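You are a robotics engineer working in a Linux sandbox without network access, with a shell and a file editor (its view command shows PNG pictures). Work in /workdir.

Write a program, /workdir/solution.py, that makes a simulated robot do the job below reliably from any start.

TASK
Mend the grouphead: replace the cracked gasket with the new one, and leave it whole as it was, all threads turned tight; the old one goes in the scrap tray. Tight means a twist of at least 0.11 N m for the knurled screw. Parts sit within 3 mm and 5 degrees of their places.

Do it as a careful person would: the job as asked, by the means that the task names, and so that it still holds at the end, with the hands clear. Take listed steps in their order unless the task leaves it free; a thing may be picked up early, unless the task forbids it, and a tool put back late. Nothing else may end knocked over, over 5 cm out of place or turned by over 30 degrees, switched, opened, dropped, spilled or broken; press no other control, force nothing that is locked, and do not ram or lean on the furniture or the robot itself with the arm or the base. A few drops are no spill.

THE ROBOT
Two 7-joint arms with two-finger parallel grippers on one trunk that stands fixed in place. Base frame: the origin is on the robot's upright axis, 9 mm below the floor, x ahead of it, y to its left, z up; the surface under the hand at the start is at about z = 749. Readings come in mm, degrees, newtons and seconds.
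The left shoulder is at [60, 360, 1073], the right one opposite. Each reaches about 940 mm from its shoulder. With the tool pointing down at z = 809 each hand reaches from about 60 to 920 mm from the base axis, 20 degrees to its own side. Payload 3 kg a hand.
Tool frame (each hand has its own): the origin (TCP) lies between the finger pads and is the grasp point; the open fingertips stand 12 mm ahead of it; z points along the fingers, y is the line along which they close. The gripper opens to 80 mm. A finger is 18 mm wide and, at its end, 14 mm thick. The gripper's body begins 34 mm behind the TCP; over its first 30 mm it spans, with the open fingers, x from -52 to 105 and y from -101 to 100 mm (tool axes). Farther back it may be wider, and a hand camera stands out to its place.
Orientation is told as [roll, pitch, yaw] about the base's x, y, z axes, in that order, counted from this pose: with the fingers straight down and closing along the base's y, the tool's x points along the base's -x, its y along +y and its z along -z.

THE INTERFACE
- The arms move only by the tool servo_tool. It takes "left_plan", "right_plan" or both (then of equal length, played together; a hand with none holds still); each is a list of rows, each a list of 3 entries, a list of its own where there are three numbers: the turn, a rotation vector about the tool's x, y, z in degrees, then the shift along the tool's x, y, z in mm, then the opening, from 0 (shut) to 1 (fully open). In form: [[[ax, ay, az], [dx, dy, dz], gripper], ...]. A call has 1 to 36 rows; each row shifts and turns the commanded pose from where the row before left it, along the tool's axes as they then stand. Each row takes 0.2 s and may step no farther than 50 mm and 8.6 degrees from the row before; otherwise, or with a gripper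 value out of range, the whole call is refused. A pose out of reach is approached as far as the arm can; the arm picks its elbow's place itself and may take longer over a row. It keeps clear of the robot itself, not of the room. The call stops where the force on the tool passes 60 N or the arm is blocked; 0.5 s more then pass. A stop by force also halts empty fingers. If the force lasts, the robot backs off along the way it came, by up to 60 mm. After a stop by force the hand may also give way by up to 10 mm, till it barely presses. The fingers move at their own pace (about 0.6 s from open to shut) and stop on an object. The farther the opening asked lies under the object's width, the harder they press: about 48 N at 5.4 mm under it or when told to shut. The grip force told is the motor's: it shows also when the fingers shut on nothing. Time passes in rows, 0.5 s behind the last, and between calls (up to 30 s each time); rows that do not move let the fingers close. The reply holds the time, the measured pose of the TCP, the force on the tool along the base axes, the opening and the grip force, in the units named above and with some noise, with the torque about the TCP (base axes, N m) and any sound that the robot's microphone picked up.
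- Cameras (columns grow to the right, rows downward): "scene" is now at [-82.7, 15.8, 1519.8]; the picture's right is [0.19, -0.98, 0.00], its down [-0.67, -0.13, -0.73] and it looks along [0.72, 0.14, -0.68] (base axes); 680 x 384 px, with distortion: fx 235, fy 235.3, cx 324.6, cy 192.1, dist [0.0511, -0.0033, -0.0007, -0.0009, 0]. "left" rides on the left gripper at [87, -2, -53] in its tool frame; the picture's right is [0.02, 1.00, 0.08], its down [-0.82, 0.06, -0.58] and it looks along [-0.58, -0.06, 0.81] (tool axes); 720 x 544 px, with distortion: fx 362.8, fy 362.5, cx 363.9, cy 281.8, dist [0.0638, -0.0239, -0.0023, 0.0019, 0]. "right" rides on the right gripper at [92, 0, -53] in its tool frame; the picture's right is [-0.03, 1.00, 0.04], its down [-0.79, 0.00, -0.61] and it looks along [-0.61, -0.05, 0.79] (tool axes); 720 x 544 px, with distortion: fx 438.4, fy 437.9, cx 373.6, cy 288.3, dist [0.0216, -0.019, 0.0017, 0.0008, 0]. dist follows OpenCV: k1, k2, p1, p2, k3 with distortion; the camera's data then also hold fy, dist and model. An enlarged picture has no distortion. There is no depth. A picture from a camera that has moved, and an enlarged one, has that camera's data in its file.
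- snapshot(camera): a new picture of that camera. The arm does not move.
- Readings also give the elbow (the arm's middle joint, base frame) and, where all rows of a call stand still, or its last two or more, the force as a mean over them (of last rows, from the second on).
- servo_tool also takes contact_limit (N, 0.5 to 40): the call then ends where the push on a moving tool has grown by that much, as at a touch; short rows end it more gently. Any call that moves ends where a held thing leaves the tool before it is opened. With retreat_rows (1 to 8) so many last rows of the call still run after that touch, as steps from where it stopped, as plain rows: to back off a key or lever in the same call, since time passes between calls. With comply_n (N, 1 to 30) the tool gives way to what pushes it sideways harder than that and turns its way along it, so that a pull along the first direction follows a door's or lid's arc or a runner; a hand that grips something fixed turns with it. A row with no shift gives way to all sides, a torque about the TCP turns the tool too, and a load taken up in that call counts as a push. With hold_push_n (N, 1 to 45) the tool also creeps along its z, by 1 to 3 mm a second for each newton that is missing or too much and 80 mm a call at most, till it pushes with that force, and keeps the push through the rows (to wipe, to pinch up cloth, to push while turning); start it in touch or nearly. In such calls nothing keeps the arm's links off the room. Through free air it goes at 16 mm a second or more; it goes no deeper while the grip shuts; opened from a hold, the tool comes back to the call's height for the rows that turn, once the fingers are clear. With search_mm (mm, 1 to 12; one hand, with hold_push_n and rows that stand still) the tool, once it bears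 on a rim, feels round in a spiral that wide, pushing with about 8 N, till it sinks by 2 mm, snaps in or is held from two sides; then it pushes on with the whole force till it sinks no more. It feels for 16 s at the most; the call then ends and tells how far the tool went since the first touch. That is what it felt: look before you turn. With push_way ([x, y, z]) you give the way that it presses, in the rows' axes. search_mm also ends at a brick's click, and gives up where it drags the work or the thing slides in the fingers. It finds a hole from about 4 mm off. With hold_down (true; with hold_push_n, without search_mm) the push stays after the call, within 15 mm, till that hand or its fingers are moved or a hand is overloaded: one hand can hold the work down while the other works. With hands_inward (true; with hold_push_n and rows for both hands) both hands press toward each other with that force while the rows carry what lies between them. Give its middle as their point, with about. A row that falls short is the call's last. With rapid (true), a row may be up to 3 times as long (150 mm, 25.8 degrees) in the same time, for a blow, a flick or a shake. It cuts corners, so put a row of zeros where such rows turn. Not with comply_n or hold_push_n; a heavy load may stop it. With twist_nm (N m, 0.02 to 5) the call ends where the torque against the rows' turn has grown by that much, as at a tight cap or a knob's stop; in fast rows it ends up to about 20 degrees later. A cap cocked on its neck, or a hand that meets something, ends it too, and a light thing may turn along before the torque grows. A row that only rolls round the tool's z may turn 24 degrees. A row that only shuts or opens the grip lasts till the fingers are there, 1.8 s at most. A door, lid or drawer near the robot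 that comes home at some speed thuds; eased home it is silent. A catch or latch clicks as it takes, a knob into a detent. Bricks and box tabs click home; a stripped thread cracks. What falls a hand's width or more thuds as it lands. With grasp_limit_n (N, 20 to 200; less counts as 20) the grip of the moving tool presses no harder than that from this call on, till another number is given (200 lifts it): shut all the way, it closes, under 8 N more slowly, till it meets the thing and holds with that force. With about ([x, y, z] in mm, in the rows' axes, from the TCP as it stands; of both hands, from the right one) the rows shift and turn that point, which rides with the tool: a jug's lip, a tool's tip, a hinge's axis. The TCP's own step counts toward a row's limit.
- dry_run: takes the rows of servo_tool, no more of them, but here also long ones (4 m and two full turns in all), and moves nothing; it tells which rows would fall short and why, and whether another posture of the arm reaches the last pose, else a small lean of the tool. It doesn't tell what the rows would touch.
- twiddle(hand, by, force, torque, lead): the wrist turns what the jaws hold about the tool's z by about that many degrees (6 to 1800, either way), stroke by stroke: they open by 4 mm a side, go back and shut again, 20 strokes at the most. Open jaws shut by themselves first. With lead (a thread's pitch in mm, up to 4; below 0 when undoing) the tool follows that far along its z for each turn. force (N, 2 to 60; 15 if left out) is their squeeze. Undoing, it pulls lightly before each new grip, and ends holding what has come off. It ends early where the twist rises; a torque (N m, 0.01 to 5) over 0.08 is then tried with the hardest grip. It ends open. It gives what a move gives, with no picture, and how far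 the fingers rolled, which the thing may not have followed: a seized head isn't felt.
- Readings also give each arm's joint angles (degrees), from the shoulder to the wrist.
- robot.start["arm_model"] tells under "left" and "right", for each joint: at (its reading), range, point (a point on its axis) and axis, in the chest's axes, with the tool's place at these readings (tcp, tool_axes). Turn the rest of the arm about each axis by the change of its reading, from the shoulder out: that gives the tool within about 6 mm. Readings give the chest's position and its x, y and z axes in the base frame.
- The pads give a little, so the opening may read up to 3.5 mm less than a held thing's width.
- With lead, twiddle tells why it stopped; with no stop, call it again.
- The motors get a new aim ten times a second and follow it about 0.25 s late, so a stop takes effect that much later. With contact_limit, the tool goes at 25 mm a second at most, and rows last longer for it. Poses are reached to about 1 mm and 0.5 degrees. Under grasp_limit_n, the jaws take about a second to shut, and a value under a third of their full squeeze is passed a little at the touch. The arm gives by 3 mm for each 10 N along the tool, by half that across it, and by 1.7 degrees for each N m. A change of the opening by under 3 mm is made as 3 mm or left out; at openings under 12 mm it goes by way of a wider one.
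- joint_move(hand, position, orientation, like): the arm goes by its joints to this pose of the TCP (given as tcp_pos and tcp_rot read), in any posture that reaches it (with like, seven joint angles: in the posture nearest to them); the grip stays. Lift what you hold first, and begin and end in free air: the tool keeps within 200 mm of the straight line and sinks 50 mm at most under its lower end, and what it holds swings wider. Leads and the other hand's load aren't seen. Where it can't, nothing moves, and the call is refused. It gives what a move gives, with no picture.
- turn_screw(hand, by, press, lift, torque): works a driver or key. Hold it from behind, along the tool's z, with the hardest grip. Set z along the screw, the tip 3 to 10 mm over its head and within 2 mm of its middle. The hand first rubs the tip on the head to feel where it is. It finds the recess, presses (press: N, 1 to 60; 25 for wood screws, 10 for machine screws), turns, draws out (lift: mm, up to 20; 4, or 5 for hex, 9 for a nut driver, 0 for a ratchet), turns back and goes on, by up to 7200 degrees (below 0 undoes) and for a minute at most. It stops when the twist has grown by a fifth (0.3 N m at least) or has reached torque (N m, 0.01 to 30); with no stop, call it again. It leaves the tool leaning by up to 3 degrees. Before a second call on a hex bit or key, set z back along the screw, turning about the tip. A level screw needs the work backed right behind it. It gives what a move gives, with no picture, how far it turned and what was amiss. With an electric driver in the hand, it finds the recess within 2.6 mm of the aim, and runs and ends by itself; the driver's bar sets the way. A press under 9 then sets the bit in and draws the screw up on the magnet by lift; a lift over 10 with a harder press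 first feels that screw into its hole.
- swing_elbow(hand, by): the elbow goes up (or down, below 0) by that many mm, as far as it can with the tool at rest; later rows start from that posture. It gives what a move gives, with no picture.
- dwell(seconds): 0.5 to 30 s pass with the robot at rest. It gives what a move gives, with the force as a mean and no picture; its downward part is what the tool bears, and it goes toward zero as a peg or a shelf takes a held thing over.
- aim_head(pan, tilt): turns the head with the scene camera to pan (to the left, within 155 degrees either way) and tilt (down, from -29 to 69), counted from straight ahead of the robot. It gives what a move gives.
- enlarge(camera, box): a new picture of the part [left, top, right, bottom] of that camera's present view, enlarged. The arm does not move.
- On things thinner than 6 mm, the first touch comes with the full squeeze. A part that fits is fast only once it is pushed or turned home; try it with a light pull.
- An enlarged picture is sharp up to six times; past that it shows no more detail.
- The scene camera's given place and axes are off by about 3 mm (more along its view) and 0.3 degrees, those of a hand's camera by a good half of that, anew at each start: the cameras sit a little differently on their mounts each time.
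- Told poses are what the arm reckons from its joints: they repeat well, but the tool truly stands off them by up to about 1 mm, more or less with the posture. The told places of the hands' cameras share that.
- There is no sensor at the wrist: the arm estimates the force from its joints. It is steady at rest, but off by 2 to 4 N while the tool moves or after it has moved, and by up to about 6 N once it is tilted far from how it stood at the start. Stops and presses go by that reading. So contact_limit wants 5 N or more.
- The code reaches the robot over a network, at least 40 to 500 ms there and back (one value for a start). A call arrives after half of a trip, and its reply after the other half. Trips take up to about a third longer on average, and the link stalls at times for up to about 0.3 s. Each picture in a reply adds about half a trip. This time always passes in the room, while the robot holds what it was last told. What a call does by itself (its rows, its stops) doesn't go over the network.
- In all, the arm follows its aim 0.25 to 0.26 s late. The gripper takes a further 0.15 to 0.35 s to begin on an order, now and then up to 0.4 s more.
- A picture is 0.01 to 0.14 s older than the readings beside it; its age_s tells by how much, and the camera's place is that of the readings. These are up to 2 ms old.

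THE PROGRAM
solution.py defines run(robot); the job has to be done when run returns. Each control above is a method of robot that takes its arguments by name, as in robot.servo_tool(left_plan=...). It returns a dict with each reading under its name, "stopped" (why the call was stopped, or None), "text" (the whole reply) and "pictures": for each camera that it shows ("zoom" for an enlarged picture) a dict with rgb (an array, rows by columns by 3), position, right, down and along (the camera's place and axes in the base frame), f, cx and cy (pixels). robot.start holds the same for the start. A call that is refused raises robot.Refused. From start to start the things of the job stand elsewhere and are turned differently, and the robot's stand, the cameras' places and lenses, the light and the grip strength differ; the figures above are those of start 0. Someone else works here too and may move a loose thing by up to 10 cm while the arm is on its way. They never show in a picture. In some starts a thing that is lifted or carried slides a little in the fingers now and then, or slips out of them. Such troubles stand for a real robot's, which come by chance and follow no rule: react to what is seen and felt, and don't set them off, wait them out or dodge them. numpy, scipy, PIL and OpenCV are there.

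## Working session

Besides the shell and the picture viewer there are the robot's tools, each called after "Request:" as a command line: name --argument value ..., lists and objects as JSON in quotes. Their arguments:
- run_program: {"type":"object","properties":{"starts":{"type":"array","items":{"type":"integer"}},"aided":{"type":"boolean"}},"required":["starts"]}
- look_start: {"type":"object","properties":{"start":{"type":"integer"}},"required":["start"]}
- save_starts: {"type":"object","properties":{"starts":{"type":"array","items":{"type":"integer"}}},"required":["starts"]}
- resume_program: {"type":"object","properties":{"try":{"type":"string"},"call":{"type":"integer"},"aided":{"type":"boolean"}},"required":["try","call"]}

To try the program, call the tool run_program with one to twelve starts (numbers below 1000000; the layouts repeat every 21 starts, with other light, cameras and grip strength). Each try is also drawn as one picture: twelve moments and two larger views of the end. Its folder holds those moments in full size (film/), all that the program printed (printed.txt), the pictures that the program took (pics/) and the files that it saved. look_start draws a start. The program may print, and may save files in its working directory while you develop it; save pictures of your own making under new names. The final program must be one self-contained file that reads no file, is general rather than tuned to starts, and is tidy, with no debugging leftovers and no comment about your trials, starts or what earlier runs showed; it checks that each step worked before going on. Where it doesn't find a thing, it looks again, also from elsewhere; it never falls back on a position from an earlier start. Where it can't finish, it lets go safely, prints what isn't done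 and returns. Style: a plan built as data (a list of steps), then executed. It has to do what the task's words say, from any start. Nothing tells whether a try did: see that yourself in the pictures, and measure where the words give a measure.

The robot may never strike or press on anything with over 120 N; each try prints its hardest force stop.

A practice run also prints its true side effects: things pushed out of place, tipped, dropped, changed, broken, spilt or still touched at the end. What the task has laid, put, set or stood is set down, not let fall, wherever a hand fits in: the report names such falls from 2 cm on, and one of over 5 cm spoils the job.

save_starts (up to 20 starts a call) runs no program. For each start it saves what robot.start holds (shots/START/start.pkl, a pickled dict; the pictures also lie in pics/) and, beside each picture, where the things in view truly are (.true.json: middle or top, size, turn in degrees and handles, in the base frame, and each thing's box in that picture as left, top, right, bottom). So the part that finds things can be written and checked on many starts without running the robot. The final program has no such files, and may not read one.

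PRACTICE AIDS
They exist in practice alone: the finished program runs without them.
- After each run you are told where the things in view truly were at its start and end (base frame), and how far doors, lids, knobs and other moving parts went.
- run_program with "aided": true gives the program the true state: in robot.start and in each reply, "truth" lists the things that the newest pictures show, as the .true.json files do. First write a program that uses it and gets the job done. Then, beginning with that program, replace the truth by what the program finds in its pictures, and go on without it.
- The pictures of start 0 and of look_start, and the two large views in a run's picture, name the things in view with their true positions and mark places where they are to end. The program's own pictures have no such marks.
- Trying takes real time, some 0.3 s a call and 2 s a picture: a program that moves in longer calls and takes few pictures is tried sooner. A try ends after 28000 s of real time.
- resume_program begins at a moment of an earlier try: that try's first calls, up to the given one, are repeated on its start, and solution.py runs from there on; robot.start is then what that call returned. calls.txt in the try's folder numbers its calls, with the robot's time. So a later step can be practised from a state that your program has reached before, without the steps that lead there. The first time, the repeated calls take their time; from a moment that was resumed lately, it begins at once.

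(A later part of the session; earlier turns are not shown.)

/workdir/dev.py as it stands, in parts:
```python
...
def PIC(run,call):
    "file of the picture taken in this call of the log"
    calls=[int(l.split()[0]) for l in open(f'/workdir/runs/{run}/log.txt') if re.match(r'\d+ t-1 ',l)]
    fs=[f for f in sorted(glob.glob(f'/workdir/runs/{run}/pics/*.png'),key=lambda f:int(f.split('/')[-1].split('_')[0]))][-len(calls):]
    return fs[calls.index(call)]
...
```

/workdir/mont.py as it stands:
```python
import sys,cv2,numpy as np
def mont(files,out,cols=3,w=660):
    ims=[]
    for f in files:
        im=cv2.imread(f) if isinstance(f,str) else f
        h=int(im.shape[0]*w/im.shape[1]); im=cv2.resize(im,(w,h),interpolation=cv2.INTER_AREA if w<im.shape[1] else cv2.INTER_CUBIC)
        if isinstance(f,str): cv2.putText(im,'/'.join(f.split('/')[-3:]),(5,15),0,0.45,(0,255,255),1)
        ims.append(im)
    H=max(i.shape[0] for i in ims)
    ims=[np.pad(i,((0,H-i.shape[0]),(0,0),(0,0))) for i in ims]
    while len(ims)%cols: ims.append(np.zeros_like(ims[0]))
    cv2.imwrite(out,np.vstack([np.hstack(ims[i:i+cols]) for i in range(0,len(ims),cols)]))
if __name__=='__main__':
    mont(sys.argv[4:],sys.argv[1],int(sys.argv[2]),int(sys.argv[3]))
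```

```bash
cd /workdir && cat src/30_arm.py; sed -n 1,260p src/40_job.py
```

```text
# ---------------------------------------------------------------- the arms

def enlarged(robot, camera, view, points):
    """A new picture of the part of the camera's view that holds these points."""
    size = np.array(view.rgb.shape[1::-1], float)
    pixels = np.clip(view.project(points), 0, size)
    low, high = pixels.min(0), pixels.max(0)
    half = size / 2 * np.clip(((high - low) / size).max(), 1 / 6, 1.0)
    middle = np.clip((low + high) / 2, half, size - half)
    box = [int(v) for v in (*np.ceil(middle - half), *np.floor(middle + half))]
    return robot.enlarge(camera=camera, box=box)["pictures"]["zoom"]


class Arm:
    """One arm, moved by poses in the base frame, with its gripper and its camera."""

    def __init__(self, robot, name):
        self.robot, self.name, self.side = robot, name, SIDE[name]
        self.shoulder = SHOULDER * [1, self.side, 1]
        self.mount_error = np.zeros(6)
        self.take(robot.dwell(seconds=0.5))
        self.opening = min(self.width, FULL_OPEN)
        self.first_picture = robot.snapshot(camera=name)["pictures"][name]
        self.first_pose = self.pos, self.axes

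    def take(self, reply, aim=None):
        """Stores a reply's readings. Rows start from the commanded pose, which is tracked here as the aim."""
        self.stopped = reply["stopped"] or ""
        self.pos = np.array(reply[self.name + "_tcp_pos"], float)
        self.rpy = np.array(reply[self.name + "_tcp_rot"], float)
        self.axes = tool_axes(self.rpy)
        self.width = float(reply[self.name + "_width"])
        self.force = np.array(reply[self.name + "_wrist_force"], float)
        self.twist = float(reply[self.name + "_moment"][2])
        self.wrist = float(reply[self.name + "_joint angles"][6])
        if aim is None or self.stopped or np.linalg.norm(aim[0] - self.pos) > 3.0:
            self.aim_pos, self.aim_axes = self.pos, self.axes
        else:
            lag = Rotation.from_matrix(aim[1].T @ self.axes).as_rotvec()
            share = 1.0 if np.degrees(np.linalg.norm(lag)) > 2.0 else 0.3
            self.aim_pos = aim[0] + share * (self.pos - aim[0])
            self.aim_axes = aim[1] @ Rotation.from_rotvec(share * lag).as_matrix()
        return reply

    @property
    def holding(self):
        return self.opening == 0 and self.width > 2.0

    def spare_reach(self, pos, rpy=(0, 0, 0)):
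        along = tool_axes(rpy)[:, 2]
        offset = np.asarray(pos) - WRIST_BEHIND * along - self.shoulder
        axial = offset @ along
        radial = np.linalg.norm(offset - axial[..., None] * along, axis=-1)
        return ARM_SPAN - np.hypot(axial, radial - WRIST_ASIDE)

    def within_reach(self, pos, rpy=(0, 0, 0), spare=12.0):
        """The point, drawn toward the shoulder as far as needed."""
        pos = np.array(pos, float)
        while self.spare_reach(pos, rpy) < spare:
            pos -= 2.0 * heading(bearing(pos - self.shoulder))
        return pos

    def wrist_for(self, pos, yaw):
        middle = np.mean(WRIST_RANGE)
        return middle + wrap(self.side * (yaw - bearing(pos - self.shoulder)) - middle)

    def can_turn_to(self, pos, yaw):
        return WRIST_RANGE[0] <= self.wrist_for(pos, yaw) <= WRIST_RANGE[1]

    def yaw_for(self, pos, wrist):
        return bearing(pos - self.shoulder) + self.side * wrist

    def play(self, rows, aim=None, **options):
        return self.take(self.robot.servo_tool(**{self.name + "_plan": rows}, **options), aim)

    def way_to(self, pos, rpy, step):
        """Poses along the straight line to this one, turning the way that the wrist allows."""
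        start, pos = self.aim_pos, np.asarray(pos, float)
        first = Rotation.from_matrix(self.aim_axes @ FINGERS_DOWN).as_euler("xyz", degrees=True)
        near = self.yaw_for(start, self.wrist)
        first[2] = near + wrap(first[2] - near)
        last = first if rpy is None else np.array([rpy[0], rpy[1], self.yaw_for(pos, self.wrist_for(pos, rpy[2]))])
        count = int(max(np.linalg.norm(pos - start) / step, np.abs(last - first).sum() / 7.0)) + 1
        way = [(start + t * (pos - start), first + t * (last - first)) for t in np.arange(1, count + 1) / count]
        spare = min(self.spare_reach(start, first), self.spare_reach(pos, last), 10.0) - 1.0
        return [(self.within_reach(*pose, spare), tool_axes(pose[1])) for pose in way]

    def follow(self, way, touch=None):
        """False if the move was stopped or fell short; with touch, that force stops it."""
        for part in (way[i:i + 36] for i in range(0, len(way), 36)):
            rows, (pos, axes) = [], (self.aim_pos, self.aim_axes)
            for next_pos, next_axes in part:
                rows.append([Rotation.from_matrix(axes.T @ next_axes).as_rotvec(degrees=True).tolist(),
                             (axes.T @ (next_pos - pos)).tolist(), self.opening / FULL_OPEN])
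                pos, axes = next_pos, next_axes
            self.play(rows, part[-1], **({"contact_limit": touch} if touch else {}))
            if self.stopped or np.linalg.norm(self.pos - pos) > 6.0:
                return False
        return True

    def go(self, pos, rpy=None, step=40.0, touch=None):
        return self.follow(self.way_to(pos, rpy, step), touch)

    def settle(self, pos, rpy):
        """Goes slowly to a pose near by, and makes up for what the arm misses it by."""
        for _ in range(4):
            if not self.go(pos, rpy, 3.0) or apart(self.pos, pos) < 0.45:
                return

    def feel(self, pos, rpy, force=6.0):
        """Creeps toward the pose. True if something was touched on the way."""
        return not self.go(pos, rpy, 1.5, force)

    def grip(self, opening, force=200):
        self.opening = min(opening, FULL_OPEN)
        rows = [[[0, 0, 0], [0, 0, 0], self.opening / FULL_OPEN]] * 2
        self.play(rows, (self.aim_pos, self.aim_axes), grasp_limit_n=force)
        return self.width

    def rise(self, z):
        if self.pos[2] < z - 2:
            self.go(self.within_reach(at(self.aim_pos, z), self.rpy, 0.0), step=25.0)

    def park(self):
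        if np.linalg.norm(self.pos - PARK * [1, self.side, 1]) > 10:
            self.rise(PARK[2] - 100)
            self.go(PARK * [1, self.side, 1], upright(0.0))

    def unfold(self, toward):
        """Takes a folded arm out by its joints, so that it works with the elbow up and no joint near its end."""
        if apart(self.pos, self.shoulder) < 420:
            angle = bearing(toward - self.shoulder)
            pos = at(self.shoulder + 560 * heading(angle), PARK[2] - 60)
            with suppress(self.robot.Refused):
                self.take(self.robot.joint_move(hand=self.name, position=pos.tolist(), orientation=[0.0, 0.0, angle],
                                                like=[-self.side * angle, 15, 0, 120, 0, 45, 0]))

    def look(self, middle=None, radius=50.0):
        """A picture from the hand, enlarged to a level disc if one is given."""
        if middle is None:
            return View(self.robot.snapshot(camera=self.name)["pictures"][self.name], self.mount_error)
        now = View(self.first_picture, self.mount_error)
        turned = self.axes @ self.first_pose[1].T
        now.position, now.axes = self.pos + turned @ (now.position - self.first_pose[0]), turned @ now.axes
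        rim = middle + radius * heading(np.arange(0.0, 360.0, 30.0))
        return View(enlarged(self.robot, self.name, now, rim), self.mount_error)


# ---------------------------------------------------------------- the job

@dataclass
class Hold:
    """A gasket in a hand: the side of the tool on which its middle lies (1 for the tool's y), and the tool's lean."""
    arm: Arm
    side: int
    lean: float = 0.0

    @property
    def load(self):
        return np.vstack([LOAD + [0, self.side * GASKET_MIDDLE, 0], FINGERS])

    def pose(self, middle, bottom, yaw, size):
        """The hand's pose for the gasket to lie level at this place."""
        rpy = np.array([0.0, self.lean, yaw])
        axes = tool_axes(rpy)
        wall = at(middle, bottom + WALL_GAP + 3.0) - self.side * size * GASKET_MIDDLE * axes[:, 1]
        return wall - (TIP - 3.0) * axes[:, 2], rpy


class Job:
    def __init__(self, robot):
        self.robot = robot
        self.arms = [Arm(robot, name) for name in SIDE]
        self.bench_z, self.size = BENCH_GUESS, 1.0
        self.bench = self.worker = self.axis = self.yaw = None
        self.screen_at = self.screw_at = self.screw_lean = self.old_at = None

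    def level(self, height):
        return self.bench_z + self.size * height

    def on_axis(self, height):
        return at(self.axis, self.level(height))

    @property
    def round_head(self):
        """An opening with which the fingers pass the screw's head."""
        return 2 * self.size * HEAD_RADIUS + 12

    # ------------------------------------------------------------ looking

    def survey(self, pan=0.0):
        for arm in self.arms:
            arm.park()
        self.robot.aim_head(pan=pan, tilt=43.0)
        whole = View(self.robot.snapshot(camera="scene")["pictures"]["scene"])
        corners = np.array([at(WORK_MIDDLE + WORK_HALF * [i, j], self.bench_z) for i in (-1, 1) for j in (-1, 1)])
        self.bench = Bench(View(enlarged(self.robot, "scene", whole, corners)), self.bench_z)
        if self.axis is not None:
            self.bench.add_fixture(self.axis, self.yaw, self.size)
        return self.bench

    def arm_for(self, point, preferred=None):
        if preferred and preferred.spare_reach(point + TIP * UP) > 10:
            return preferred
        return max(self.arms, key=lambda arm: arm.spare_reach(point))

    def look_at(self, arm, point, height, radius=None, wrist=0.0):
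        pos = arm.within_reach(at(point, max(point[2] + height, self.level(TRAVEL))))
        self.travel(arm, pos, upright(arm.yaw_for(pos, wrist)), FULL_OPEN)
        return arm.look() if radius is None else arm.look(point, radius)

    def screen_near(self, guess, search):
        for wrist in (0.0, -70.0):
            view = self.look_at(self.worker, guess, 50.0 + search, 30.0 + search, wrist)
            found = find_screen(view, guess, self.size, search)
            if found:
                return view, found[0]
        return None, None

    def see_screen(self):
        """Finds the screen where it was left, or else on and around the grouphead."""
        around = [self.on_axis(SCREEN_HEIGHT) + 130 * heading(angle) for angle in (180.0, 110.0, 250.0, 45.0, 315.0)]
        for guess, search in [(self.screen_at, 15.0), (self.screen_at, 100.0), (self.on_axis(SCREEN_TOP), 60.0),
                              *((point, 90.0) for point in around)]:
            view, screen = self.screen_near(guess, search)
            if screen and search > 15:
                view, screen = self.screen_near(screen.middle, 15.0)
            if screen:
                for z in map(self.level, (SCREEN_HEIGHT, SCREEN_TOP)):
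                    if screen.tilt < 3 and abs(screen.middle[2] - z) < 3.5:
                        screen = Round(at_height(view, screen.middle, z), UP)
                self.screen_at = screen.middle
                return screen
        raise Failure("the screen is nowhere to be seen")

    def screw_near(self, guess):
        views = [self.look_at(self.worker, guess, 60.0, 45.0, wrist) for wrist in (-140.0, 80.0, -20.0)]
        return find_screw(views, guess, self.size, 25.0)

    def screw_places(self):
        """Where the screw may be: where it was left, around that, on the grouphead, anywhere on the bench."""
        yield self.screw_at
        lying = self.level(HEAD_RADIUS)
        for guess, search in ((at(self.screw_at, lying), 110.0), (self.on_axis(SCREEN_TOP + HEAD_RADIUS), 35.0)):
            for wrist in (0.0, -150.0):
                yield from screw_marks(self.look_at(self.worker, guess, 150.0, wrist=wrist), guess, self.size, search)[:2]
        yield from screw_marks(self.survey().view, at(WORK_MIDDLE, lying), self.size, WORK_HALF)

    def see_screw(self):
        for place in self.screw_places():
            screw = self.screw_near(place)
            if screw:
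                self.screw_at = screw.middle
                return screw
        raise Failure("the screw is nowhere to be seen")

    def see_post(self):
        """Measures the axis anew on the bare post, which also shows that the screen is off."""
        guess = self.on_axis(POST_TOP)
        marks = [find_post(self.look_at(self.worker, guess, 55.0, 45.0, wrist), guess, self.size)
                 for wrist in (-90.0, 90.0)]
        marks = [mark for mark in marks if mark is not None]
        if marks:
            self.axis = at(np.mean(marks, 0), self.bench_z)
        return bool(marks)

    def in_seat(self, colour):
        """The share of the seat's far half, which the rim does not hide, that shows a gasket of this colour."""
        top = self.on_axis(SEAT + GASKET_HEIGHT)
        view = self.look_at(self.worker, top, 110.0, 50.0)
        away = bearing(top - view.position) + np.arange(-80.0, 81.0, 4.0)
        band, inside = (view.sample(top + self.size * radius * heading(away)[None], colour(view))
                        for radius in (GASKET_MIDDLE - 1, GASKET_INNER - 9))
        return float(np.mean(band > np.percentile(inside, 25) + 0.6))

    def see_gasket(self, colour, preferred, hint=None):
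        """Finds a loose gasket, by the head camera and then from close by. Gives the hand that looked, too."""
        for pan, wrist in ((0.0, 0.0), (12.0, -70.0), (-12.0, 60.0)):
            view = self.survey(pan).view
            lying = self.level(GASKET_HEIGHT / 2)
            marks = ring_marks(view, colour(view), at(WORK_MIDDLE, lying), self.size, WORK_HALF)
            for mark in ([] if hint is None else [at(hint, lying)]) + marks + [self.on_axis(SEAT)]:
                arm = self.arm_for(mark, preferred)
                gasket = find_gasket(self.look_at(arm, mark, 150.0, wrist=wrist), colour, mark, self.size, 110.0)
                if gasket:
                    arm = self.arm_for(gasket.middle, preferred)
                    close = self.look_at(arm, gasket.middle, 90.0, 70.0, wrist)
                    gasket = find_gasket(close, colour, gasket.middle, self.size, 25.0)
                if gasket:
                    if gasket.tilt < 6 and gasket.middle[2] < lying + 12:
                        gasket = Round(at_height(close, gasket.middle, lying), UP)
                    self.bench.cap(gasket.middle, 46.0 * self.size, max(0.0, gasket.middle[2] - lying))
                    return arm, gasket
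        raise Failure("the gasket is nowhere to be seen")

    def see_tray(self, preferred):
        for pan, wrist in ((0.0, 0.0), (12.0, -70.0), (-12.0, 60.0)):
            tray = self.survey(pan).tray
            if tray:
                arm = self.arm_for(tray.middle, preferred)
                view = self.look_at(arm, tray.middle, 170.0, wrist=wrist)
                tray = find_tray(view, tray.middle, 110.0)
                if tray:
                    return arm, tray, view
        raise Failure("the scrap tray is nowhere to be seen")

    # ------------------------------------------------------------ moving

    def travel(self, arm, pos, rpy, opening):
        """Brings an empty hand to a pose in free air, over the top of all things."""
        for other in self.arms:
            if other is not arm:
                other.park()
        arm.unfold(pos)
        if apart(arm.pos, pos) > 3 or np.abs(wrap(arm.rpy - rpy)).max() > 3:
            height = max(pos[2], self.level(TRAVEL))
            arm.rise(self.level(TRAVEL))
            if not arm.go(arm.within_reach(at(pos, height), rpy, 0.0), rpy) and "force" in arm.stopped:
                raise Failure("the hand met something on its way")
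        else:
            arm.rise(pos[2])
        if abs(arm.width - opening) > 2:
            arm.grip(opening)
        return np.linalg.norm(arm.aim_pos - pos) < 1.5 or arm.go(pos, rpy, 20.0)

    def best_pose(self, arm, poses, outline, costs=0.0):
        """The index of the pose that is easiest to reach with the hand clear of all things, or None."""
        lowest = self.bench.lowest([(pos, tool_axes(rpy)) for pos, rpy in poses], outline)
        crowding = np.maximum(lowest - [pos[2] for pos, _ in poses], 0)
        reach = np.array([arm.spare_reach(pos, rpy) if arm.can_turn_to(pos, rpy[2]) else -1.0 for pos, rpy in poses])
        wrist = np.array([arm.wrist_for(pos, rpy[2]) for pos, rpy in poses])
        cost = costs + 40 * (crowding > 0) + 2 * crowding - 0.5 * np.minimum(reach, 25) + 0.03 * np.abs(wrist - arm.wrist)
        return int(np.argmin(np.where(reach > 4, cost, np.inf))) if reach.max() > 4 else None

    def carry(self, arm, pos, rpy, load):
        """Takes a held part to just above a place, keeping as low as the things between allow."""
        held = arm.width
        way = [(arm.aim_pos, arm.aim_axes)] + arm.way_to(at(pos, arm.aim_pos[2]), rpy, 18.0)
        floor = self.bench.lowest(way, np.vstack([HAND_BODY, load])) + 3.0
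        floor = ndimage.maximum_filter1d(np.maximum(floor, self.bench_z + TIP + 18), 3)
        floor[0] = max(floor[0], arm.pos[2] + 14)
        steps = np.arange(len(way))
        heights = np.max(floor - 14.0 * np.abs(steps[:, None] - steps), 1)
        return arm.holding and arm.go(at(arm.aim_pos, heights[0]), step=10.0) and arm.width > held - 3.5 \
            and arm.follow([(at(p, z), axes) for (p, axes), z in zip(way, heights)][1:]) and arm.width > held - 3.5

    def let_go(self, arm):
        arm.grip(arm.width + 9.0)
        arm.go(arm.aim_pos - 25 * arm.aim_axes[:, 2], step=8.0)

    def deliver(self, arm, pos, rpy, load):
        """Carries a held part to a pose, lowers it till it touches and lets go. False if it did not get there."""
        if not self.carry(arm, pos, rpy, load) or not arm.go(pos + 6 * UP, rpy, 4.0, 7.0):
            return False
        if not arm.feel(pos - 8 * UP, rpy, 5.0) or not arm.holding or arm.pos[2] > pos[2] + 5:
            return False
        self.let_go(arm)
        return True

    def put_down(self, arm):
        """Sets whatever the hand still holds down right below it."""
        if arm.holding:
            arm.go(at(arm.pos, self.bench_z + TIP), None, 3.0, 6.0)
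            self.let_go(arm)

    def spot_near(self, point):
        """A free place for the working hand, beyond this point as seen from the grouphead."""
        return self.bench.free_spot(self.axis + 200 * heading(bearing(point - self.axis)), [self.worker])

    # ------------------------------------------------------------ the screw

    def feel_head(self):
        """How far the screw's head, or what lies on the axis in its stead, stands above its place when tight."""
        rpy, seated = upright(self.yaw), self.on_axis(SCREEN_TOP + HEAD_HEIGHT) + TIP * UP
        self.travel(self.worker, seated + (self.size * THREAD_LENGTH + 6) * UP, rpy, 3.0)
        self.worker.feel(seated - 5 * UP, rpy, 5.0)
        return self.worker.pos[2] - seated[2]

    def straddle_head(self, rise):
        rpy, pos = upright(self.yaw), self.on_axis(SCREEN_TOP + HEAD_HEIGHT / 2) + (rise + SCREW_GRIP) * UP
        self.travel(self.worker, pos + 11 * UP, rpy, self.round_head)
        self.worker.go(pos, rpy, 3.0, 6.0)

    def twiddle(self, by, **options):
        self.worker.take(self.robot.twiddle(hand=self.worker.name, by=by, **options))
        self.worker.opening = self.worker.width
        return self.worker.stopped

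    def turn_home(self):
        """Turns the screw on by small steps. Gives the twist borne, over what the wrist reads when turning freely."""
        arm, readings = self.worker, []

        def step():
            arm.play([[[0, 0, 1.25], [0, 0, 0], arm.opening / FULL_OPEN]] * 2)
            return arm.twist

        free = np.mean([step() for _ in range(7)][2:])
        arm.grip(0.0)
        while len(readings) < 4 or len(readings) < 16 and np.mean(readings[-3:]) < TWIST_AIM:
            readings.append(step() - free)
        held = arm.holding
        arm.grip(self.round_head)
        return held * np.convolve(readings, np.ones(3) / 3, "valid").max()

    def pick_screw(self, screw):
        """Grips the screw across its head, leaning the hand so that it can turn a lying screw toward upright.

        Gives the tilt at which the screw can then be set down, or None if the grip failed.
```

```bash
cd /workdir && sed -n 261,644p src/40_job.py
```

```text
        """
        arm, along = self.worker, bearing(screw.normal)
        if screw.tilt == 0:
            ways = [(upright(self.yaw + turn), 0.0, 0.1 * abs(turn)) for turn in range(-180, 180, 30)]
        else:
            tilt = 0.0 if screw.tilt < 62 else max(SCREW_PROPPED, screw.tilt - 60)
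            ways = [([0.0, max(0.0, screw.tilt - tilt - 20), along], tilt, 0.0),
                    (upright(along), screw.tilt, 30.0), (upright(along + 180), -screw.tilt, 30.0)]
        poses = [(screw.middle - SCREW_GRIP * tool_axes(rpy)[:, 2], np.array(rpy)) for rpy, _, _ in ways]
        best = self.best_pose(arm, poses, HAND_BODY, np.array([cost for _, _, cost in ways]))
        if best is None:
            raise Failure("the screw lies out of reach")
        pos, rpy = poses[best]
        self.travel(arm, pos + 20 * UP, rpy, self.round_head)
        arm.go(pos, rpy, 3.0, 6.0)
        if arm.pos[2] < pos[2] + 3 and abs(arm.grip(0.0, 30) - 2 * self.size * HEAD_RADIUS) < 3.5:
            self.screw_lean = facing(screw.normal, rpy[2])[1] - rpy[1]
            return ways[best][1]
        arm.grip(self.round_head)
        return None

    def screw_in_hand(self, normal):
        arm = self.worker
        guess = Round(arm.pos + SCREW_GRIP * arm.axes[:, 2], normal)
        view = arm.look(guess.middle, 28.0)
        screw, share = fit_screw([view], [screw_edges(view, guess.middle)], guess, self.size)
        return screw if share > 0.6 else None

    def standing_pose(self, screw, place):
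        """The hand's pose for the held screw to stand upright with its tip on this place."""
        arm = self.worker
        rpy = np.array([0.0, arm.rpy[1], arm.rpy[2]])
        lean = facing(screw.normal, rpy[2])[1]
        rpy[1] -= lean if abs(lean) > 3.5 else 0.0
        tip = screw.middle - self.size * SCREW_TIP * screw.normal
        return place - tool_axes(rpy) @ arm.axes.T @ (tip - arm.pos), rpy

    def set_screw_aside(self, tilt):
        arm = self.worker
        spot = self.spot_near(self.screw_at)
        yaw = arm.yaw_for(spot, 0.0 if tilt >= 0 else -180.0)
        screw = Round(spot, Rotation.from_euler("yz", [tilt, yaw], degrees=True).apply(UP))
        self.screw_at = spot + (spot[2] - screw.circles(self.size * np.vstack([HEAD_PROFILE, SHANK_PROFILE]))[:, 2].min()) * UP
        rpy = np.array([0.0, tilt - self.screw_lean, yaw])
        pose = self.screw_at - SCREW_GRIP * tool_axes(rpy)[:, 2], rpy
        if self.carry(arm, *pose, SCREW_LOAD):
            screw = tilt == 0 and self.screw_in_hand(UP)
            if screw and screw.tilt < 25:
                pose = self.standing_pose(screw, spot)
            arm.go(pose[0] + 5 * UP, pose[1], 3.0, 6.0)
            arm.feel(pose[0] - 5 * UP, pose[1], 5.0)
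            self.let_go(arm)
        else:
            self.put_down(arm)
            self.screw_at = at(arm.pos, self.screw_at[2])

    def insert_screw(self):
        """Puts the held screw's tip into the hole; a touch beside the hole tells how deep it has to sink."""
        arm, hole = self.worker, self.screen_at
        if not self.carry(arm, hole, [0.0, -self.screw_lean, self.yaw], SCREW_LOAD):
            return False
        above = arm.aim_pos[2]
        for shift in NUDGES[:7]:
            screw = self.screw_in_hand(UP)
            if not screw or screw.tilt > 25:
                return False
            view = arm.look(hole, 42.0)
            found = find_screen(view, hole, self.size)
            hole = at_height(view, found[0].middle, hole[2]) if found else hole
            if apart(hole, self.axis) > 2.5:
                return False
            pos, rpy = self.standing_pose(screw, at(0.7 * hole + 0.3 * self.axis + shift, hole[2]))
            depths = []
            for aim in (pos + 7.0 * self.size * heading(rpy[2] + 90), pos):
                arm.go(at(arm.aim_pos, max(arm.aim_pos[2], pos[2] + 4)), None, 2.0)
                arm.settle(aim + 4 * UP, rpy)
                arm.go(aim - 8 * UP, rpy, 0.7, 5.0)
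                depths.append(pos[2] - arm.pos[2])
            if arm.holding and depths[1] > depths[0] + 1.2:
                self.let_go(arm)
                return True
            arm.go(at(arm.pos, above), rpy, 4.0)
        return False

    # ------------------------------------------------------------ the gaskets

    def pull_gasket(self):
        """Grips the gasket in the seat at a notch, with one finger in the narrow gap between it and the post."""
        arm, hold = self.worker, Hold(self.worker, -self.worker.side)
        pos, rpy = hold.pose(self.axis, self.level(SEAT), self.yaw, self.size)
        notch = heading(self.yaw + 90.0 * arm.side)
        self.travel(arm, at(pos + notch, self.level(POST_TOP) + TIP + 5), rpy, SEAT_OPENING)
        for outward in (0.8, -0.2, 1.8, -1.2):
            arm.go(at(pos + outward * notch, arm.pos[2] + 2), rpy, 2.0)
            arm.feel(pos + outward * notch, rpy, 8.0)
            if arm.pos[2] < pos[2] + 3:
                return hold if self.grip_wall(arm) else None
        return None

    def grip_wall(self, arm):
        if abs(arm.grip(0.0, 30) - self.size * (GASKET_OUTER - GASKET_INNER)) < 3.5:
            return True
        arm.grip(SEAT_OPENING)
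        return False

    def pick_gasket(self, gasket, holds):
        """Grips a loose gasket by its wall in the easiest of these ways. None if that did not work."""
        arm, bottom = holds[0].arm, gasket.middle[2] - self.size * GASKET_HEIGHT / 2
        choices = [(hold, yaw) for hold in holds for yaw in np.arange(0.0, 360.0, 10.0)]
        rises = [self.size * GASKET_MIDDLE * gasket.spokes(yaw - 90.0 * hold.side)[2] for hold, yaw in choices]
        poses = [hold.pose(gasket.middle, bottom + rise, yaw, self.size) for (hold, yaw), rise in zip(choices, rises)]
        fingers = [[0.0, side * (WALL_OPENING / 2 + FINGER_THICK), TIP - 3.0] for side in (-1, 1)]
        best = self.best_pose(arm, poses, np.vstack([HAND_BODY, fingers]), np.array([h.lean for h, _ in choices]))
        if best is None:
            raise Failure("the gasket lies out of reach")
        pos, rpy = poses[best]
        self.travel(arm, pos + 16 * UP, rpy, WALL_OPENING)
        if arm.feel(pos - (10 if gasket.tilt < 6 else 2) * UP, rpy):
            arm.go(at(pos, arm.pos[2] + WALL_GAP - 0.05 * rpy[1]), rpy)
        return choices[best][0] if self.grip_wall(arm) else None

    def lay_gasket(self, hold, places, bottom):
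        """Sets the held gasket down at the easiest of these places, each a middle and a yaw of the hand."""
        poses = [hold.pose(middle, bottom, yaw, self.size) for middle, yaw in places]
        best = self.best_pose(hold.arm, poses, HAND_BODY)
        return best is not None and self.deliver(hold.arm, *poses[best], hold.load)

    def lay_between_hands(self, hold):
        spot = self.bench.free_spot(at([self.axis[0] - 190, 0], self.bench_z), self.arms)
        if self.lay_gasket(hold, [(spot, yaw) for yaw in np.arange(0.0, 360.0, 10.0)], self.bench_z):
            return spot
        self.put_down(hold.arm)
        return hold.arm.pos

    def lay_in_tray(self, hold, tray):
        corners = tray.bearing + np.arange(45.0, 360.0, 90.0)
        places = [(tray.middle - 4 * heading(corner), corner + 90.0 * hold.side) for corner in corners]
        return self.lay_gasket(hold, places, self.bench_z + TRAY_FLOOR)

    def insert_gasket(self, hold):
        """Lowers the held gasket into the seat, feeling round wherever it lands on the rim."""
        arm = hold.arm
        pos, rpy = hold.pose(self.axis, self.level(SEAT), self.yaw, self.size)
        if not self.carry(arm, pos, rpy, hold.load):
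            return False
        expected = self.on_axis(SEAT + GASKET_HEIGHT / 2) + arm.pos - pos
        view = arm.look(expected, 55.0)
        gasket, share = fit_gasket(view, redness(view), Round(expected, UP), self.size)
        if share < 0.35 or gasket.tilt > 5:
            return False
        post = find_post(view, self.on_axis(POST_TOP), self.size)
        pos = at(arm.pos + (self.axis if post is None else post) - at_height(view, gasket.middle, expected[2]), pos[2])
        for shift in NUDGES:
            arm.settle(pos + shift + 20 * UP, rpy)
            arm.feel(pos + shift - 4 * UP, rpy, 7.0)
            if not arm.holding:
                break
            if arm.pos[2] < pos[2] + 1.5:
                arm.opening = SEAT_OPENING
                arm.go(arm.aim_pos + 0.8 * heading(self.yaw + 90.0 * arm.side), rpy, 0.2)
                arm.go(arm.aim_pos + 30 * UP, rpy, 4.0)
                return True
            arm.go(at(arm.pos, pos[2] + 20), rpy, 5.0)
        return False

    # ------------------------------------------------------------ the screen

    def pick_screen(self, screen):
        arm, rpy, width = self.worker, facing(screen.normal, self.yaw), 2 * self.size * SCREEN_RADIUS
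        self.travel(arm, screen.middle + (TIP + 12) * screen.normal, rpy, width + 14)
        if arm.go(screen.middle + SCREEN_GRIP * screen.normal, rpy, 3.0, 7.0) and abs(arm.grip(0.0, 25) - width) < 4:
            return True
        arm.grip(width + 14)
        return False

    def lay_screen_aside(self):
        arm = self.worker
        spot = self.spot_near(self.axis + heading(bearing(arm.shoulder - self.axis) - 20 * arm.side))
        if not self.deliver(arm, at(spot, self.level(SCREEN_HEIGHT) + SCREEN_GRIP), upright(self.yaw), LOAD):
            self.put_down(arm)
        self.screen_at = at(arm.pos, self.level(SCREEN_HEIGHT))

    def place_screen(self):
        arm, rpy, place = self.worker, upright(self.yaw), self.on_axis(SCREEN_TOP)
        if not self.carry(arm, place, rpy, LOAD):
            return False
        expected = arm.pos - SCREEN_GRIP * UP
        found = find_screen(arm.look(expected, 40.0), expected, self.size)
        if found and found[0].tilt > 6:
            return False
        pos = place + arm.pos - (found[0].middle if found else expected)
        arm.settle(pos + 5 * UP, rpy)
        arm.feel(pos - 4 * UP, rpy)
        self.let_go(arm)
        self.screen_at = place
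        return True

    # ------------------------------------------------------------ the steps

    def find_grouphead(self):
        for pan in (0.0, 15.0, -15.0):
            for mark in self.survey(pan).fixture_marks():
                self.worker = self.arm_for(mark)
                _, screen = self.screen_near(at(mark, self.level(SCREEN_TOP)), 50.0)
                if screen:
                    self.worker, self.screen_at = self.arm_for(screen.middle), screen.middle
                    return
        raise Failure("the grouphead is nowhere to be seen")

    def sight_screen(self, guess, stations):
        arm, sightings = self.worker, []
        for wrist, height in stations:
            pos = arm.within_reach(guess + height * UP, spare=4.0)
            self.travel(arm, pos, upright(arm.yaw_for(pos, wrist)), FULL_OPEN)
            view = arm.look(guess, 42.0)
            found = find_screen(view, guess, self.size)
            if found:
                sightings.append((view, *found[1:]))
        if len(sightings) < 2:
            raise Failure("the group screen cannot be measured")
        return sightings

    def measure_grouphead(self):
        """Views from all round give the axis, the size and the camera's error; a touch gives the height."""
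        arm = self.worker
        sightings = self.sight_screen(self.screen_at, ((0, 130), (-80, 90), (-165, 60)))
        arm.mount_error, top, self.size = calibrate(sightings, self.screen_at)
        rpy = upright(arm.rpy[2])
        self.travel(arm, top + (TIP + 14) * UP, rpy, self.round_head)
        if not arm.feel(top + (TIP - 12) * UP, rpy, 5.0):
            raise Failure("the group screen is not where it was seen")
        top = at(top, arm.pos[2] - TIP)
        sightings += self.sight_screen(top, ((-165, 20), (-90, 20), (90, 20), (0, 20)))
        arm.mount_error, top, self.size = calibrate(sightings, top, height_doubt=0.05)
        self.bench_z = top[2] - self.size * SCREEN_TOP
        self.axis, self.screen_at = at(top, self.bench_z), top
        self.yaw = plate_bearing(self.look_at(arm, top, 130.0), self.on_axis(PLATE_TOP))

    def undo_screw(self):
        arm = self.worker
        for _ in range(9):
            self.straddle_head(self.feel_head())
            stopped = self.twiddle(-1800, force=40, lead=-0.85 * self.size * THREAD_PITCH)
            if "come off" in stopped:
                arm.opening = 0.0
                arm.feel(at(self.axis, arm.pos[2] - 15), None, 5.0)
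                return self.let_go(arm)
        raise Failure("the screw does not come out of its thread")

    def remove_screen(self):
        for _ in range(4):
            self.survey()
            if self.pick_screen(self.see_screen()):
                self.lay_screen_aside()
            if self.see_post():
                return
        raise Failure("the screen does not come off")

    def remove_gasket(self):
        for _ in range(5):
            arm, tray, _ = self.see_tray(self.worker)
            hold = self.pull_gasket()
            if hold and arm is hold.arm and self.lay_in_tray(hold, tray):
                self.old_at = tray.middle
            elif hold:
                self.old_at = self.lay_between_hands(hold)
            if self.old_at is not None and (not hold or self.in_seat(darkness) < 0.8):
                return
            self.see_post()
        raise Failure("the cracked gasket does not come out")

    def scrap_gasket(self):
        for _ in range(7):
            tray_arm, tray, view = self.see_tray(self.worker)
            gasket = find_gasket(view, darkness, at(tray.middle, self.level(GASKET_HEIGHT)), self.size, 40.0)
            if gasket and gasket.tilt < 8 and tray.room_at(gasket.middle) > 0.75 * self.size * GASKET_OUTER:
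                return
            arm, gasket = self.see_gasket(darkness, tray_arm, self.old_at)
            hold = self.pick_gasket(gasket, [Hold(arm, side, lean) for side in (1, -1) for lean in LEANS])
            if hold and not (arm is tray_arm and self.lay_in_tray(hold, tray)):
                self.old_at = self.lay_between_hands(hold)
        raise Failure("the cracked gasket does not get into the scrap tray")

    def fit_gasket(self):
        self.see_post()
        for _ in range(8):
            arm, gasket = self.see_gasket(redness, self.worker)
            direct = arm is self.worker and arm.spare_reach(gasket.middle + TIP * UP) > 10 and gasket.tilt < 4
            holds = [Hold(arm, -arm.side)] if direct else [Hold(arm, side, lean) for side in (1, -1) for lean in LEANS]
            hold = self.pick_gasket(gasket, holds)
            if hold and direct:
                self.insert_gasket(hold)
            if arm.holding:
                self.lay_between_hands(hold)
            elif self.in_seat(redness) > 0.85:
                return
        raise Failure("the new gasket does not go into its seat")

    def stand_screw_aside(self):
        screen = self.see_screen()
        self.screw_at = screen.middle + self.size * HEAD_HEIGHT / 2 * screen.normal
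        screw = Round(self.screw_at, screen.normal)
        for _ in range(4):
            self.survey()
            tilt = self.pick_screw(screw)
            if tilt is not None:
                self.set_screw_aside(tilt)
            screw = self.see_screw()
            if apart(screw.middle, self.see_screen().middle) > 65:
                return
        raise Failure("the screw does not come out of the screen")

    def refit_screen(self):
        for _ in range(6):
            screen = self.see_screen()
            if screen.tilt == 0 and np.linalg.norm(screen.middle - self.on_axis(SCREEN_TOP)) < 1.6:
                return
            self.see_post()
            self.survey().add(self.screw_at + HEAD_RADIUS * UP, 2 * HEAD_RADIUS)
            if self.pick_screen(self.see_screen()) and not self.place_screen():
                self.lay_screen_aside()
        raise Failure("the screen does not go back into its place")

    def refit_screw(self):
        for _ in range(9):
            self.refit_screen()
            self.survey()
            screw = self.see_screw()
            tilt = self.pick_screw(screw)
            if tilt is None:
                continue
            if screw.tilt > 0 or not self.insert_screw():
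                self.set_screw_aside(tilt)
            elif self.feel_head() > 3.0:
                return
        raise Failure("the screw does not go back into its hole")

    def tighten_screw(self):
        rise = self.feel_head()
        for _ in range(12):
            self.straddle_head(rise)
            stopped = self.twiddle(1800, force=20, lead=0.95 * self.size * THREAD_PITCH, torque=TWIST_LEAST)
            rise = self.feel_head()
            if rise < -2.5 or "nothing" in stopped:
                self.refit_screw()
                rise = self.feel_head()
            elif stopped and rise < 2.0:
                self.straddle_head(rise)
                if self.turn_home() > TWIST_LEAST:
                    return
        raise Failure("the screw does not come tight")

    def clear_hands(self):
        for arm in self.arms:
            self.put_down(arm)
            arm.park()


PLAN = [
    ("find the grouphead", Job.find_grouphead),
    ("measure the grouphead", Job.measure_grouphead),
    ("undo the knurled screw", Job.undo_screw),
    ("lift off the screen with the screw", Job.remove_screen),
    ("take out the cracked gasket", Job.remove_gasket),
    ("put the cracked gasket in the scrap tray", Job.scrap_gasket),
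    ("fit the new gasket", Job.fit_gasket),
    ("take the screw out of the screen", Job.stand_screw_aside),
    ("put back the screen", Job.refit_screen),
    ("put back the screw", Job.refit_screw),
    ("turn the screw tight", Job.tighten_screw),
    ("clear the hands", Job.clear_hands),
]


def run(robot):
    job = Job(robot)
    for number, (name, step) in enumerate(PLAN):
        try:
            step(job)
        except (Failure, robot.Refused) as trouble:
            print(f"Stopped: {trouble}. Not done: {'; '.join(name for name, _ in PLAN[number:])}.")
            job.clear_hands()
            return
        print(f"Done: {name}.")
```

```bash
cd /workdir && cat debug_tail.py build.sh lg.sh exp.sh dev.py; for s in 120 124; do echo == $s; awk '/Done: put back the screen/{f=1} f' runs/040_start$s/log.txt | grep '^=' | head -24 | cut -c1-170; done
```

```text
_run = run
def run(robot):
    import sys, traceback
    np.set_printoptions(precision=2, suppress=True, linewidth=200)
    log = open('log.txt', 'w'); joints = open('joints.txt', 'w')
    class Tee:
        def __init__(s, o): s.o = o
        def write(s, t):
            if t.startswith(('Stopped', 'Done: clear')): s.o.write(t[:110] + '\n')
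            log.write(t); log.flush()
        def flush(s): s.o.flush()
    class P:
        Refused = robot.Refused
        start = robot.start
        n = 0
        def __getattr__(s, name):
            f = getattr(robot, name)
            def g(**k):
                r = f(**k); P.n += 1
                st = '>'.join(x.name for x in traceback.extract_stack()[:-1] if x.filename.endswith('solution.py') and x.name not in ('run', 'play', 'follow', '<listcomp>'))
                h = k.get('hand') or ('left' if 'left_plan' in k else 'right' if 'right_plan' in k else None)
                t = '%d t%.0f %s %s ' % (P.n, r.get('time', -1), st, name if name != 'servo_tool' else '')
                if h: t += '%s %s %s w%.1f F%s M%.2f %s %s' % (h[0], r[h + '_tcp_pos'], r[h + '_tcp_rot'], r[h + '_width'], r[h + '_wrist_force'], r[h + '_moment'][2], 'e%.0f ' % r[h + '_elbow'][2] + (r['stopped'] or '').replace('the force on the tool changed by as much as was asked','TOUCH').split('; the commanded')[0], {a: b for a, b in r.items() if 'sound' in a or 'heard' in a} or '')
                t += ' '.join(l[:160] for l in r.get('text', '').split('\n') if not l.startswith(('time', 'left_', 'right_', 'chest', 'head', 'stopped', 'pic', 'left joints', 'right joints')) and name not in ('snapshot', 'enlarge'))
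                log.write(t + '\n'); log.flush()
                if h: print(P.n, h, r[h + '_joint angles'], r[h + '_elbow'], file=joints, flush=True)
                return r
            return g
    def short(v):
        if isinstance(v, Round): return 'R(%s t%.1f b%.0f)' % (v.middle, v.tilt, bearing(v.normal))
        if isinstance(v, (tuple, list)): return '(' + ' '.join(short(x) for x in v[:4]) + ')'
        if isinstance(v, np.ndarray): return str(v) if v.size < 8 else '#%d' % len(v)
        if isinstance(v, Arm): return v.name
        if isinstance(v, Hold): return 'H(%s %d %d)' % (v.arm.name, v.side, v.lean)
        if isinstance(v, View): return ''
        return '%.2f' % v if isinstance(v, float) else str(v)
    def watch(f, name):
        def play(*a, **k):
            r = f(*a, **k)
            if not (name.startswith('fit_') and sys._getframe(1).f_code.co_name in ('<genexpr>', '<listcomp>', 'find_gasket')):
                log.write('= %s %s\n' % (name, short(r)))
            if name == 'measure_grouphead': j = a[0]; print('measured', j.axis, j.size, j.yaw, j.worker.mount_error)
            return r
        return play
    for n in 'find_screen find_screw fit_screw fit_gasket find_gasket find_post find_tray'.split(): globals()[n] = watch(globals()[n], n)
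    for n in 'measure_grouphead see_screen in_seat feel_head turn_home pick_screw standing_pose insert_screw insert_gasket pick_gasket pull_gasket carry deliver'.split(): setattr(Job, n, watch(getattr(Job, n), n))
    o = sys.stdout; sys.stdout = Tee(o)
    try: _run(P())
    finally: sys.stdout = o
#!/bin/sh
cd /workdir; cat src/*.py > solution.py; [ "$1" = final ] || cat debug_tail.py >> solution.py; python3 -c "import ast;ast.parse(open('solution.py').read())"; python3 -m pyflakes solution.py 2>/dev/null; wc -l solution.py
#!/bin/sh
# lg.sh RUN from to
awk -v a=$2 -v b=$3 '{ if ($2 ~ /^t-?[0-9]/) n=$1; if (n>=a && n<=b) print }' runs/$1/log.txt | grep -v '>park>' | grep -v 'survey.*\(aim_head\|snapshot\)' | sed 's/^\([0-9]* t[-0-9]*\) [a-z_]*>/\1 /; s/>go  / /; s/, /,/g; s/stopped in row/row/; s/ (\(left\|right\) hand)//' | cut -c1-${4:-200}
#!/bin/sh
# experiment: library + given run() from stdin
cd /workdir; cat src/*.py > solution.py; cat >> solution.py; cat debug_tail.py >> solution.py
import glob,json,cv2,numpy as np
for f in sorted(glob.glob('/workdir/src/*.py')): exec(compile(open(f).read(),f,'exec'))
from mont import mont
def L(f,err=np.zeros(6)):
    p=json.load(open(f.replace('.png','.json'))); p['rgb']=cv2.imread(f)[:,:,::-1].copy(); return View(p,err)
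def Z(run): return sorted(glob.glob(f'/workdir/runs/{run}/pics/*zoom.png'))
DS=[2,5,6,8,9,10,11,12,13,14,17]
def TR(s): return json.load(open(f'/workdir/runs/019_start{s}/truth.json'))
import re
def PIC(run,call):
    "file of the picture taken in this call of the log"
    calls=[int(l.split()[0]) for l in open(f'/workdir/runs/{run}/log.txt') if re.match(r'\d+ t-1 ',l)]
    fs=[f for f in sorted(glob.glob(f'/workdir/runs/{run}/pics/*.png'),key=lambda f:int(f.split('/')[-1].split('_')[0]))][-len(calls):]
    return fs[calls.index(call)]
def MEAS(run):
    l=[l for l in open(f'/workdir/runs/{run}/log.txt') if l.startswith('measured')][0]
    v=[float(x) for x in re.findall(r'-?\d+\.?\d*(?:e-?\d+)?',l)]
    return np.array(v[:3]),v[3],v[4],np.array(v[5:11])
np.set_printoptions(precision=2,suppress=True,linewidth=200)
== 120
= find_screen (R([ 752.55 -209.75  813.58] t0.3 b11) #256 #256)
= see_screen R([ 752.68 -209.74  813.4 ] t0.0 b0)
= find_tray Tray(middle=array([800.62,  33.8 , 742.12]), bearing=76.60750579833984, width=121.87871932983398)
= fit_screw (R([ 614.86 -148.11  755.69] t0.0 b0) 0.89)
= find_screw R([ 614.86 -148.11  755.69] t0.0 b0)
= pick_screw 0.00
= carry True
= fit_screw (R([ 743.32 -206.48  847.12] t2.6 b-176) 0.50)
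= insert_screw False
= carry True
= fit_screw (R([636.06 -60.28 768.23] t0.5 b-151) 0.94)
= standing_pose ([635.2  -60.4  765.55] [ 0.   0.2 27.5])
= find_screen (R([ 752.77 -209.98  813.24] t0.2 b-17) #256 #256)
= see_screen R([ 752.65 -210.    813.4 ] t0.0 b0)
= find_tray Tray(middle=array([800.61,  33.76, 742.12]), bearing=76.60750579833984, width=121.925048828125)
= fit_screw (R([634.11 -60.54 755.67] t0.0 b0) 0.85)
= find_screw R([634.11 -60.54 755.67] t0.0 b0)
= pick_screw 0.00
= carry True
= fit_screw (R([ 747.57 -208.16  845.15] t2.1 b-170) 0.58)
= insert_screw False
= carry True
= fit_screw (R([ 617.34 -147.35  782.78] t1.7 b-145) 0.91)
= standing_pose ([ 614.27 -148.89  765.8 ] [ 0.  -0.1 20.6])
== 124
= find_screen (R([753.14 243.38 803.59] t0.1 b-166) #256 #256)
= see_screen R([752.98 243.4  803.8 ] t0.0 b0)
= find_tray Tray(middle=array([680.17, 491.46, 730.25]), bearing=6.340191841125488, width=127.65885543823242)
= fit_screw (R([608.24 239.64 744.51] t0.0 b0) 0.93)
= find_screw R([608.24 239.64 744.51] t0.0 b0)
= pick_screw 0.00
= carry True
= fit_screw (R([746.43 240.72 836.19] t22.0 b-162) 0.56)
= insert_screw False
= carry True
= fit_screw (R([584.93 335.82 755.9 ] t0.4 b103) 0.93)
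= standing_pose ([582.95 335.88 753.95] [ 0.   0.1 -2.7])
= find_screen (R([753.34 243.26 803.52] t0.2 b149) #256 #256)
= see_screen R([753.13 243.29 803.8 ] t0.0 b0)
= find_tray Tray(middle=array([679.97, 491.76, 730.25]), bearing=6.709836959838867, width=127.6490592956543)
= fit_screw (R([584.02 335.98 744.34] t0.0 b0) 0.94)
= find_screw R([584.02 335.98 744.34] t0.0 b0)
= pick_screw 0.00
= carry True
= fit_screw (R([743.87 240.88 838.23] t15.2 b-139) 0.52)
= insert_screw False
= carry True
= fit_screw (R([600.92 248.9  777.13] t3.0 b153) 0.69)
= standing_pose ([606.09 247.46 751.  ] [  0.    0.  -11.5])
```

```bash
cd /workdir && python3 - <<'E'
from dev import *
fs=[]
for s in (120,121,122,123,124,125):
    run=f'040_start{s}'
    c=[int(l.split()[0]) for l in open(f'runs/{run}/log.txt') if 'insert_screw>screw_in_hand' in l]
    print(s,c)
    fs.append(PIC(run,c[0]))
print(fs)
import subprocess
subprocess.run(['python3','mont.py','m.png','3','500']+fs)
E
```

```text
120 [282, 313]
121 [286, 317]
122 [301, 368, 399, 408, 423, 435, 444, 453, 462, 522, 554, 565, 574, 584, 644]
123 [265]
124 [272, 303, 334, 365, 396, 509]
125 [320, 408, 439, 448, 460, 518]
['/workdir/runs/040_start120/pics/311_zoom.png', '/workdir/runs/040_start121/pics/315_zoom.png', '/workdir/runs/040_start122/pics/329_zoom.png', '/workdir/runs/040_start123/pics/290_zoom.png', '/workdir/runs/040_start124/pics/297_zoom.png', '/workdir/runs/040_start125/pics/349_zoom.png']
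```

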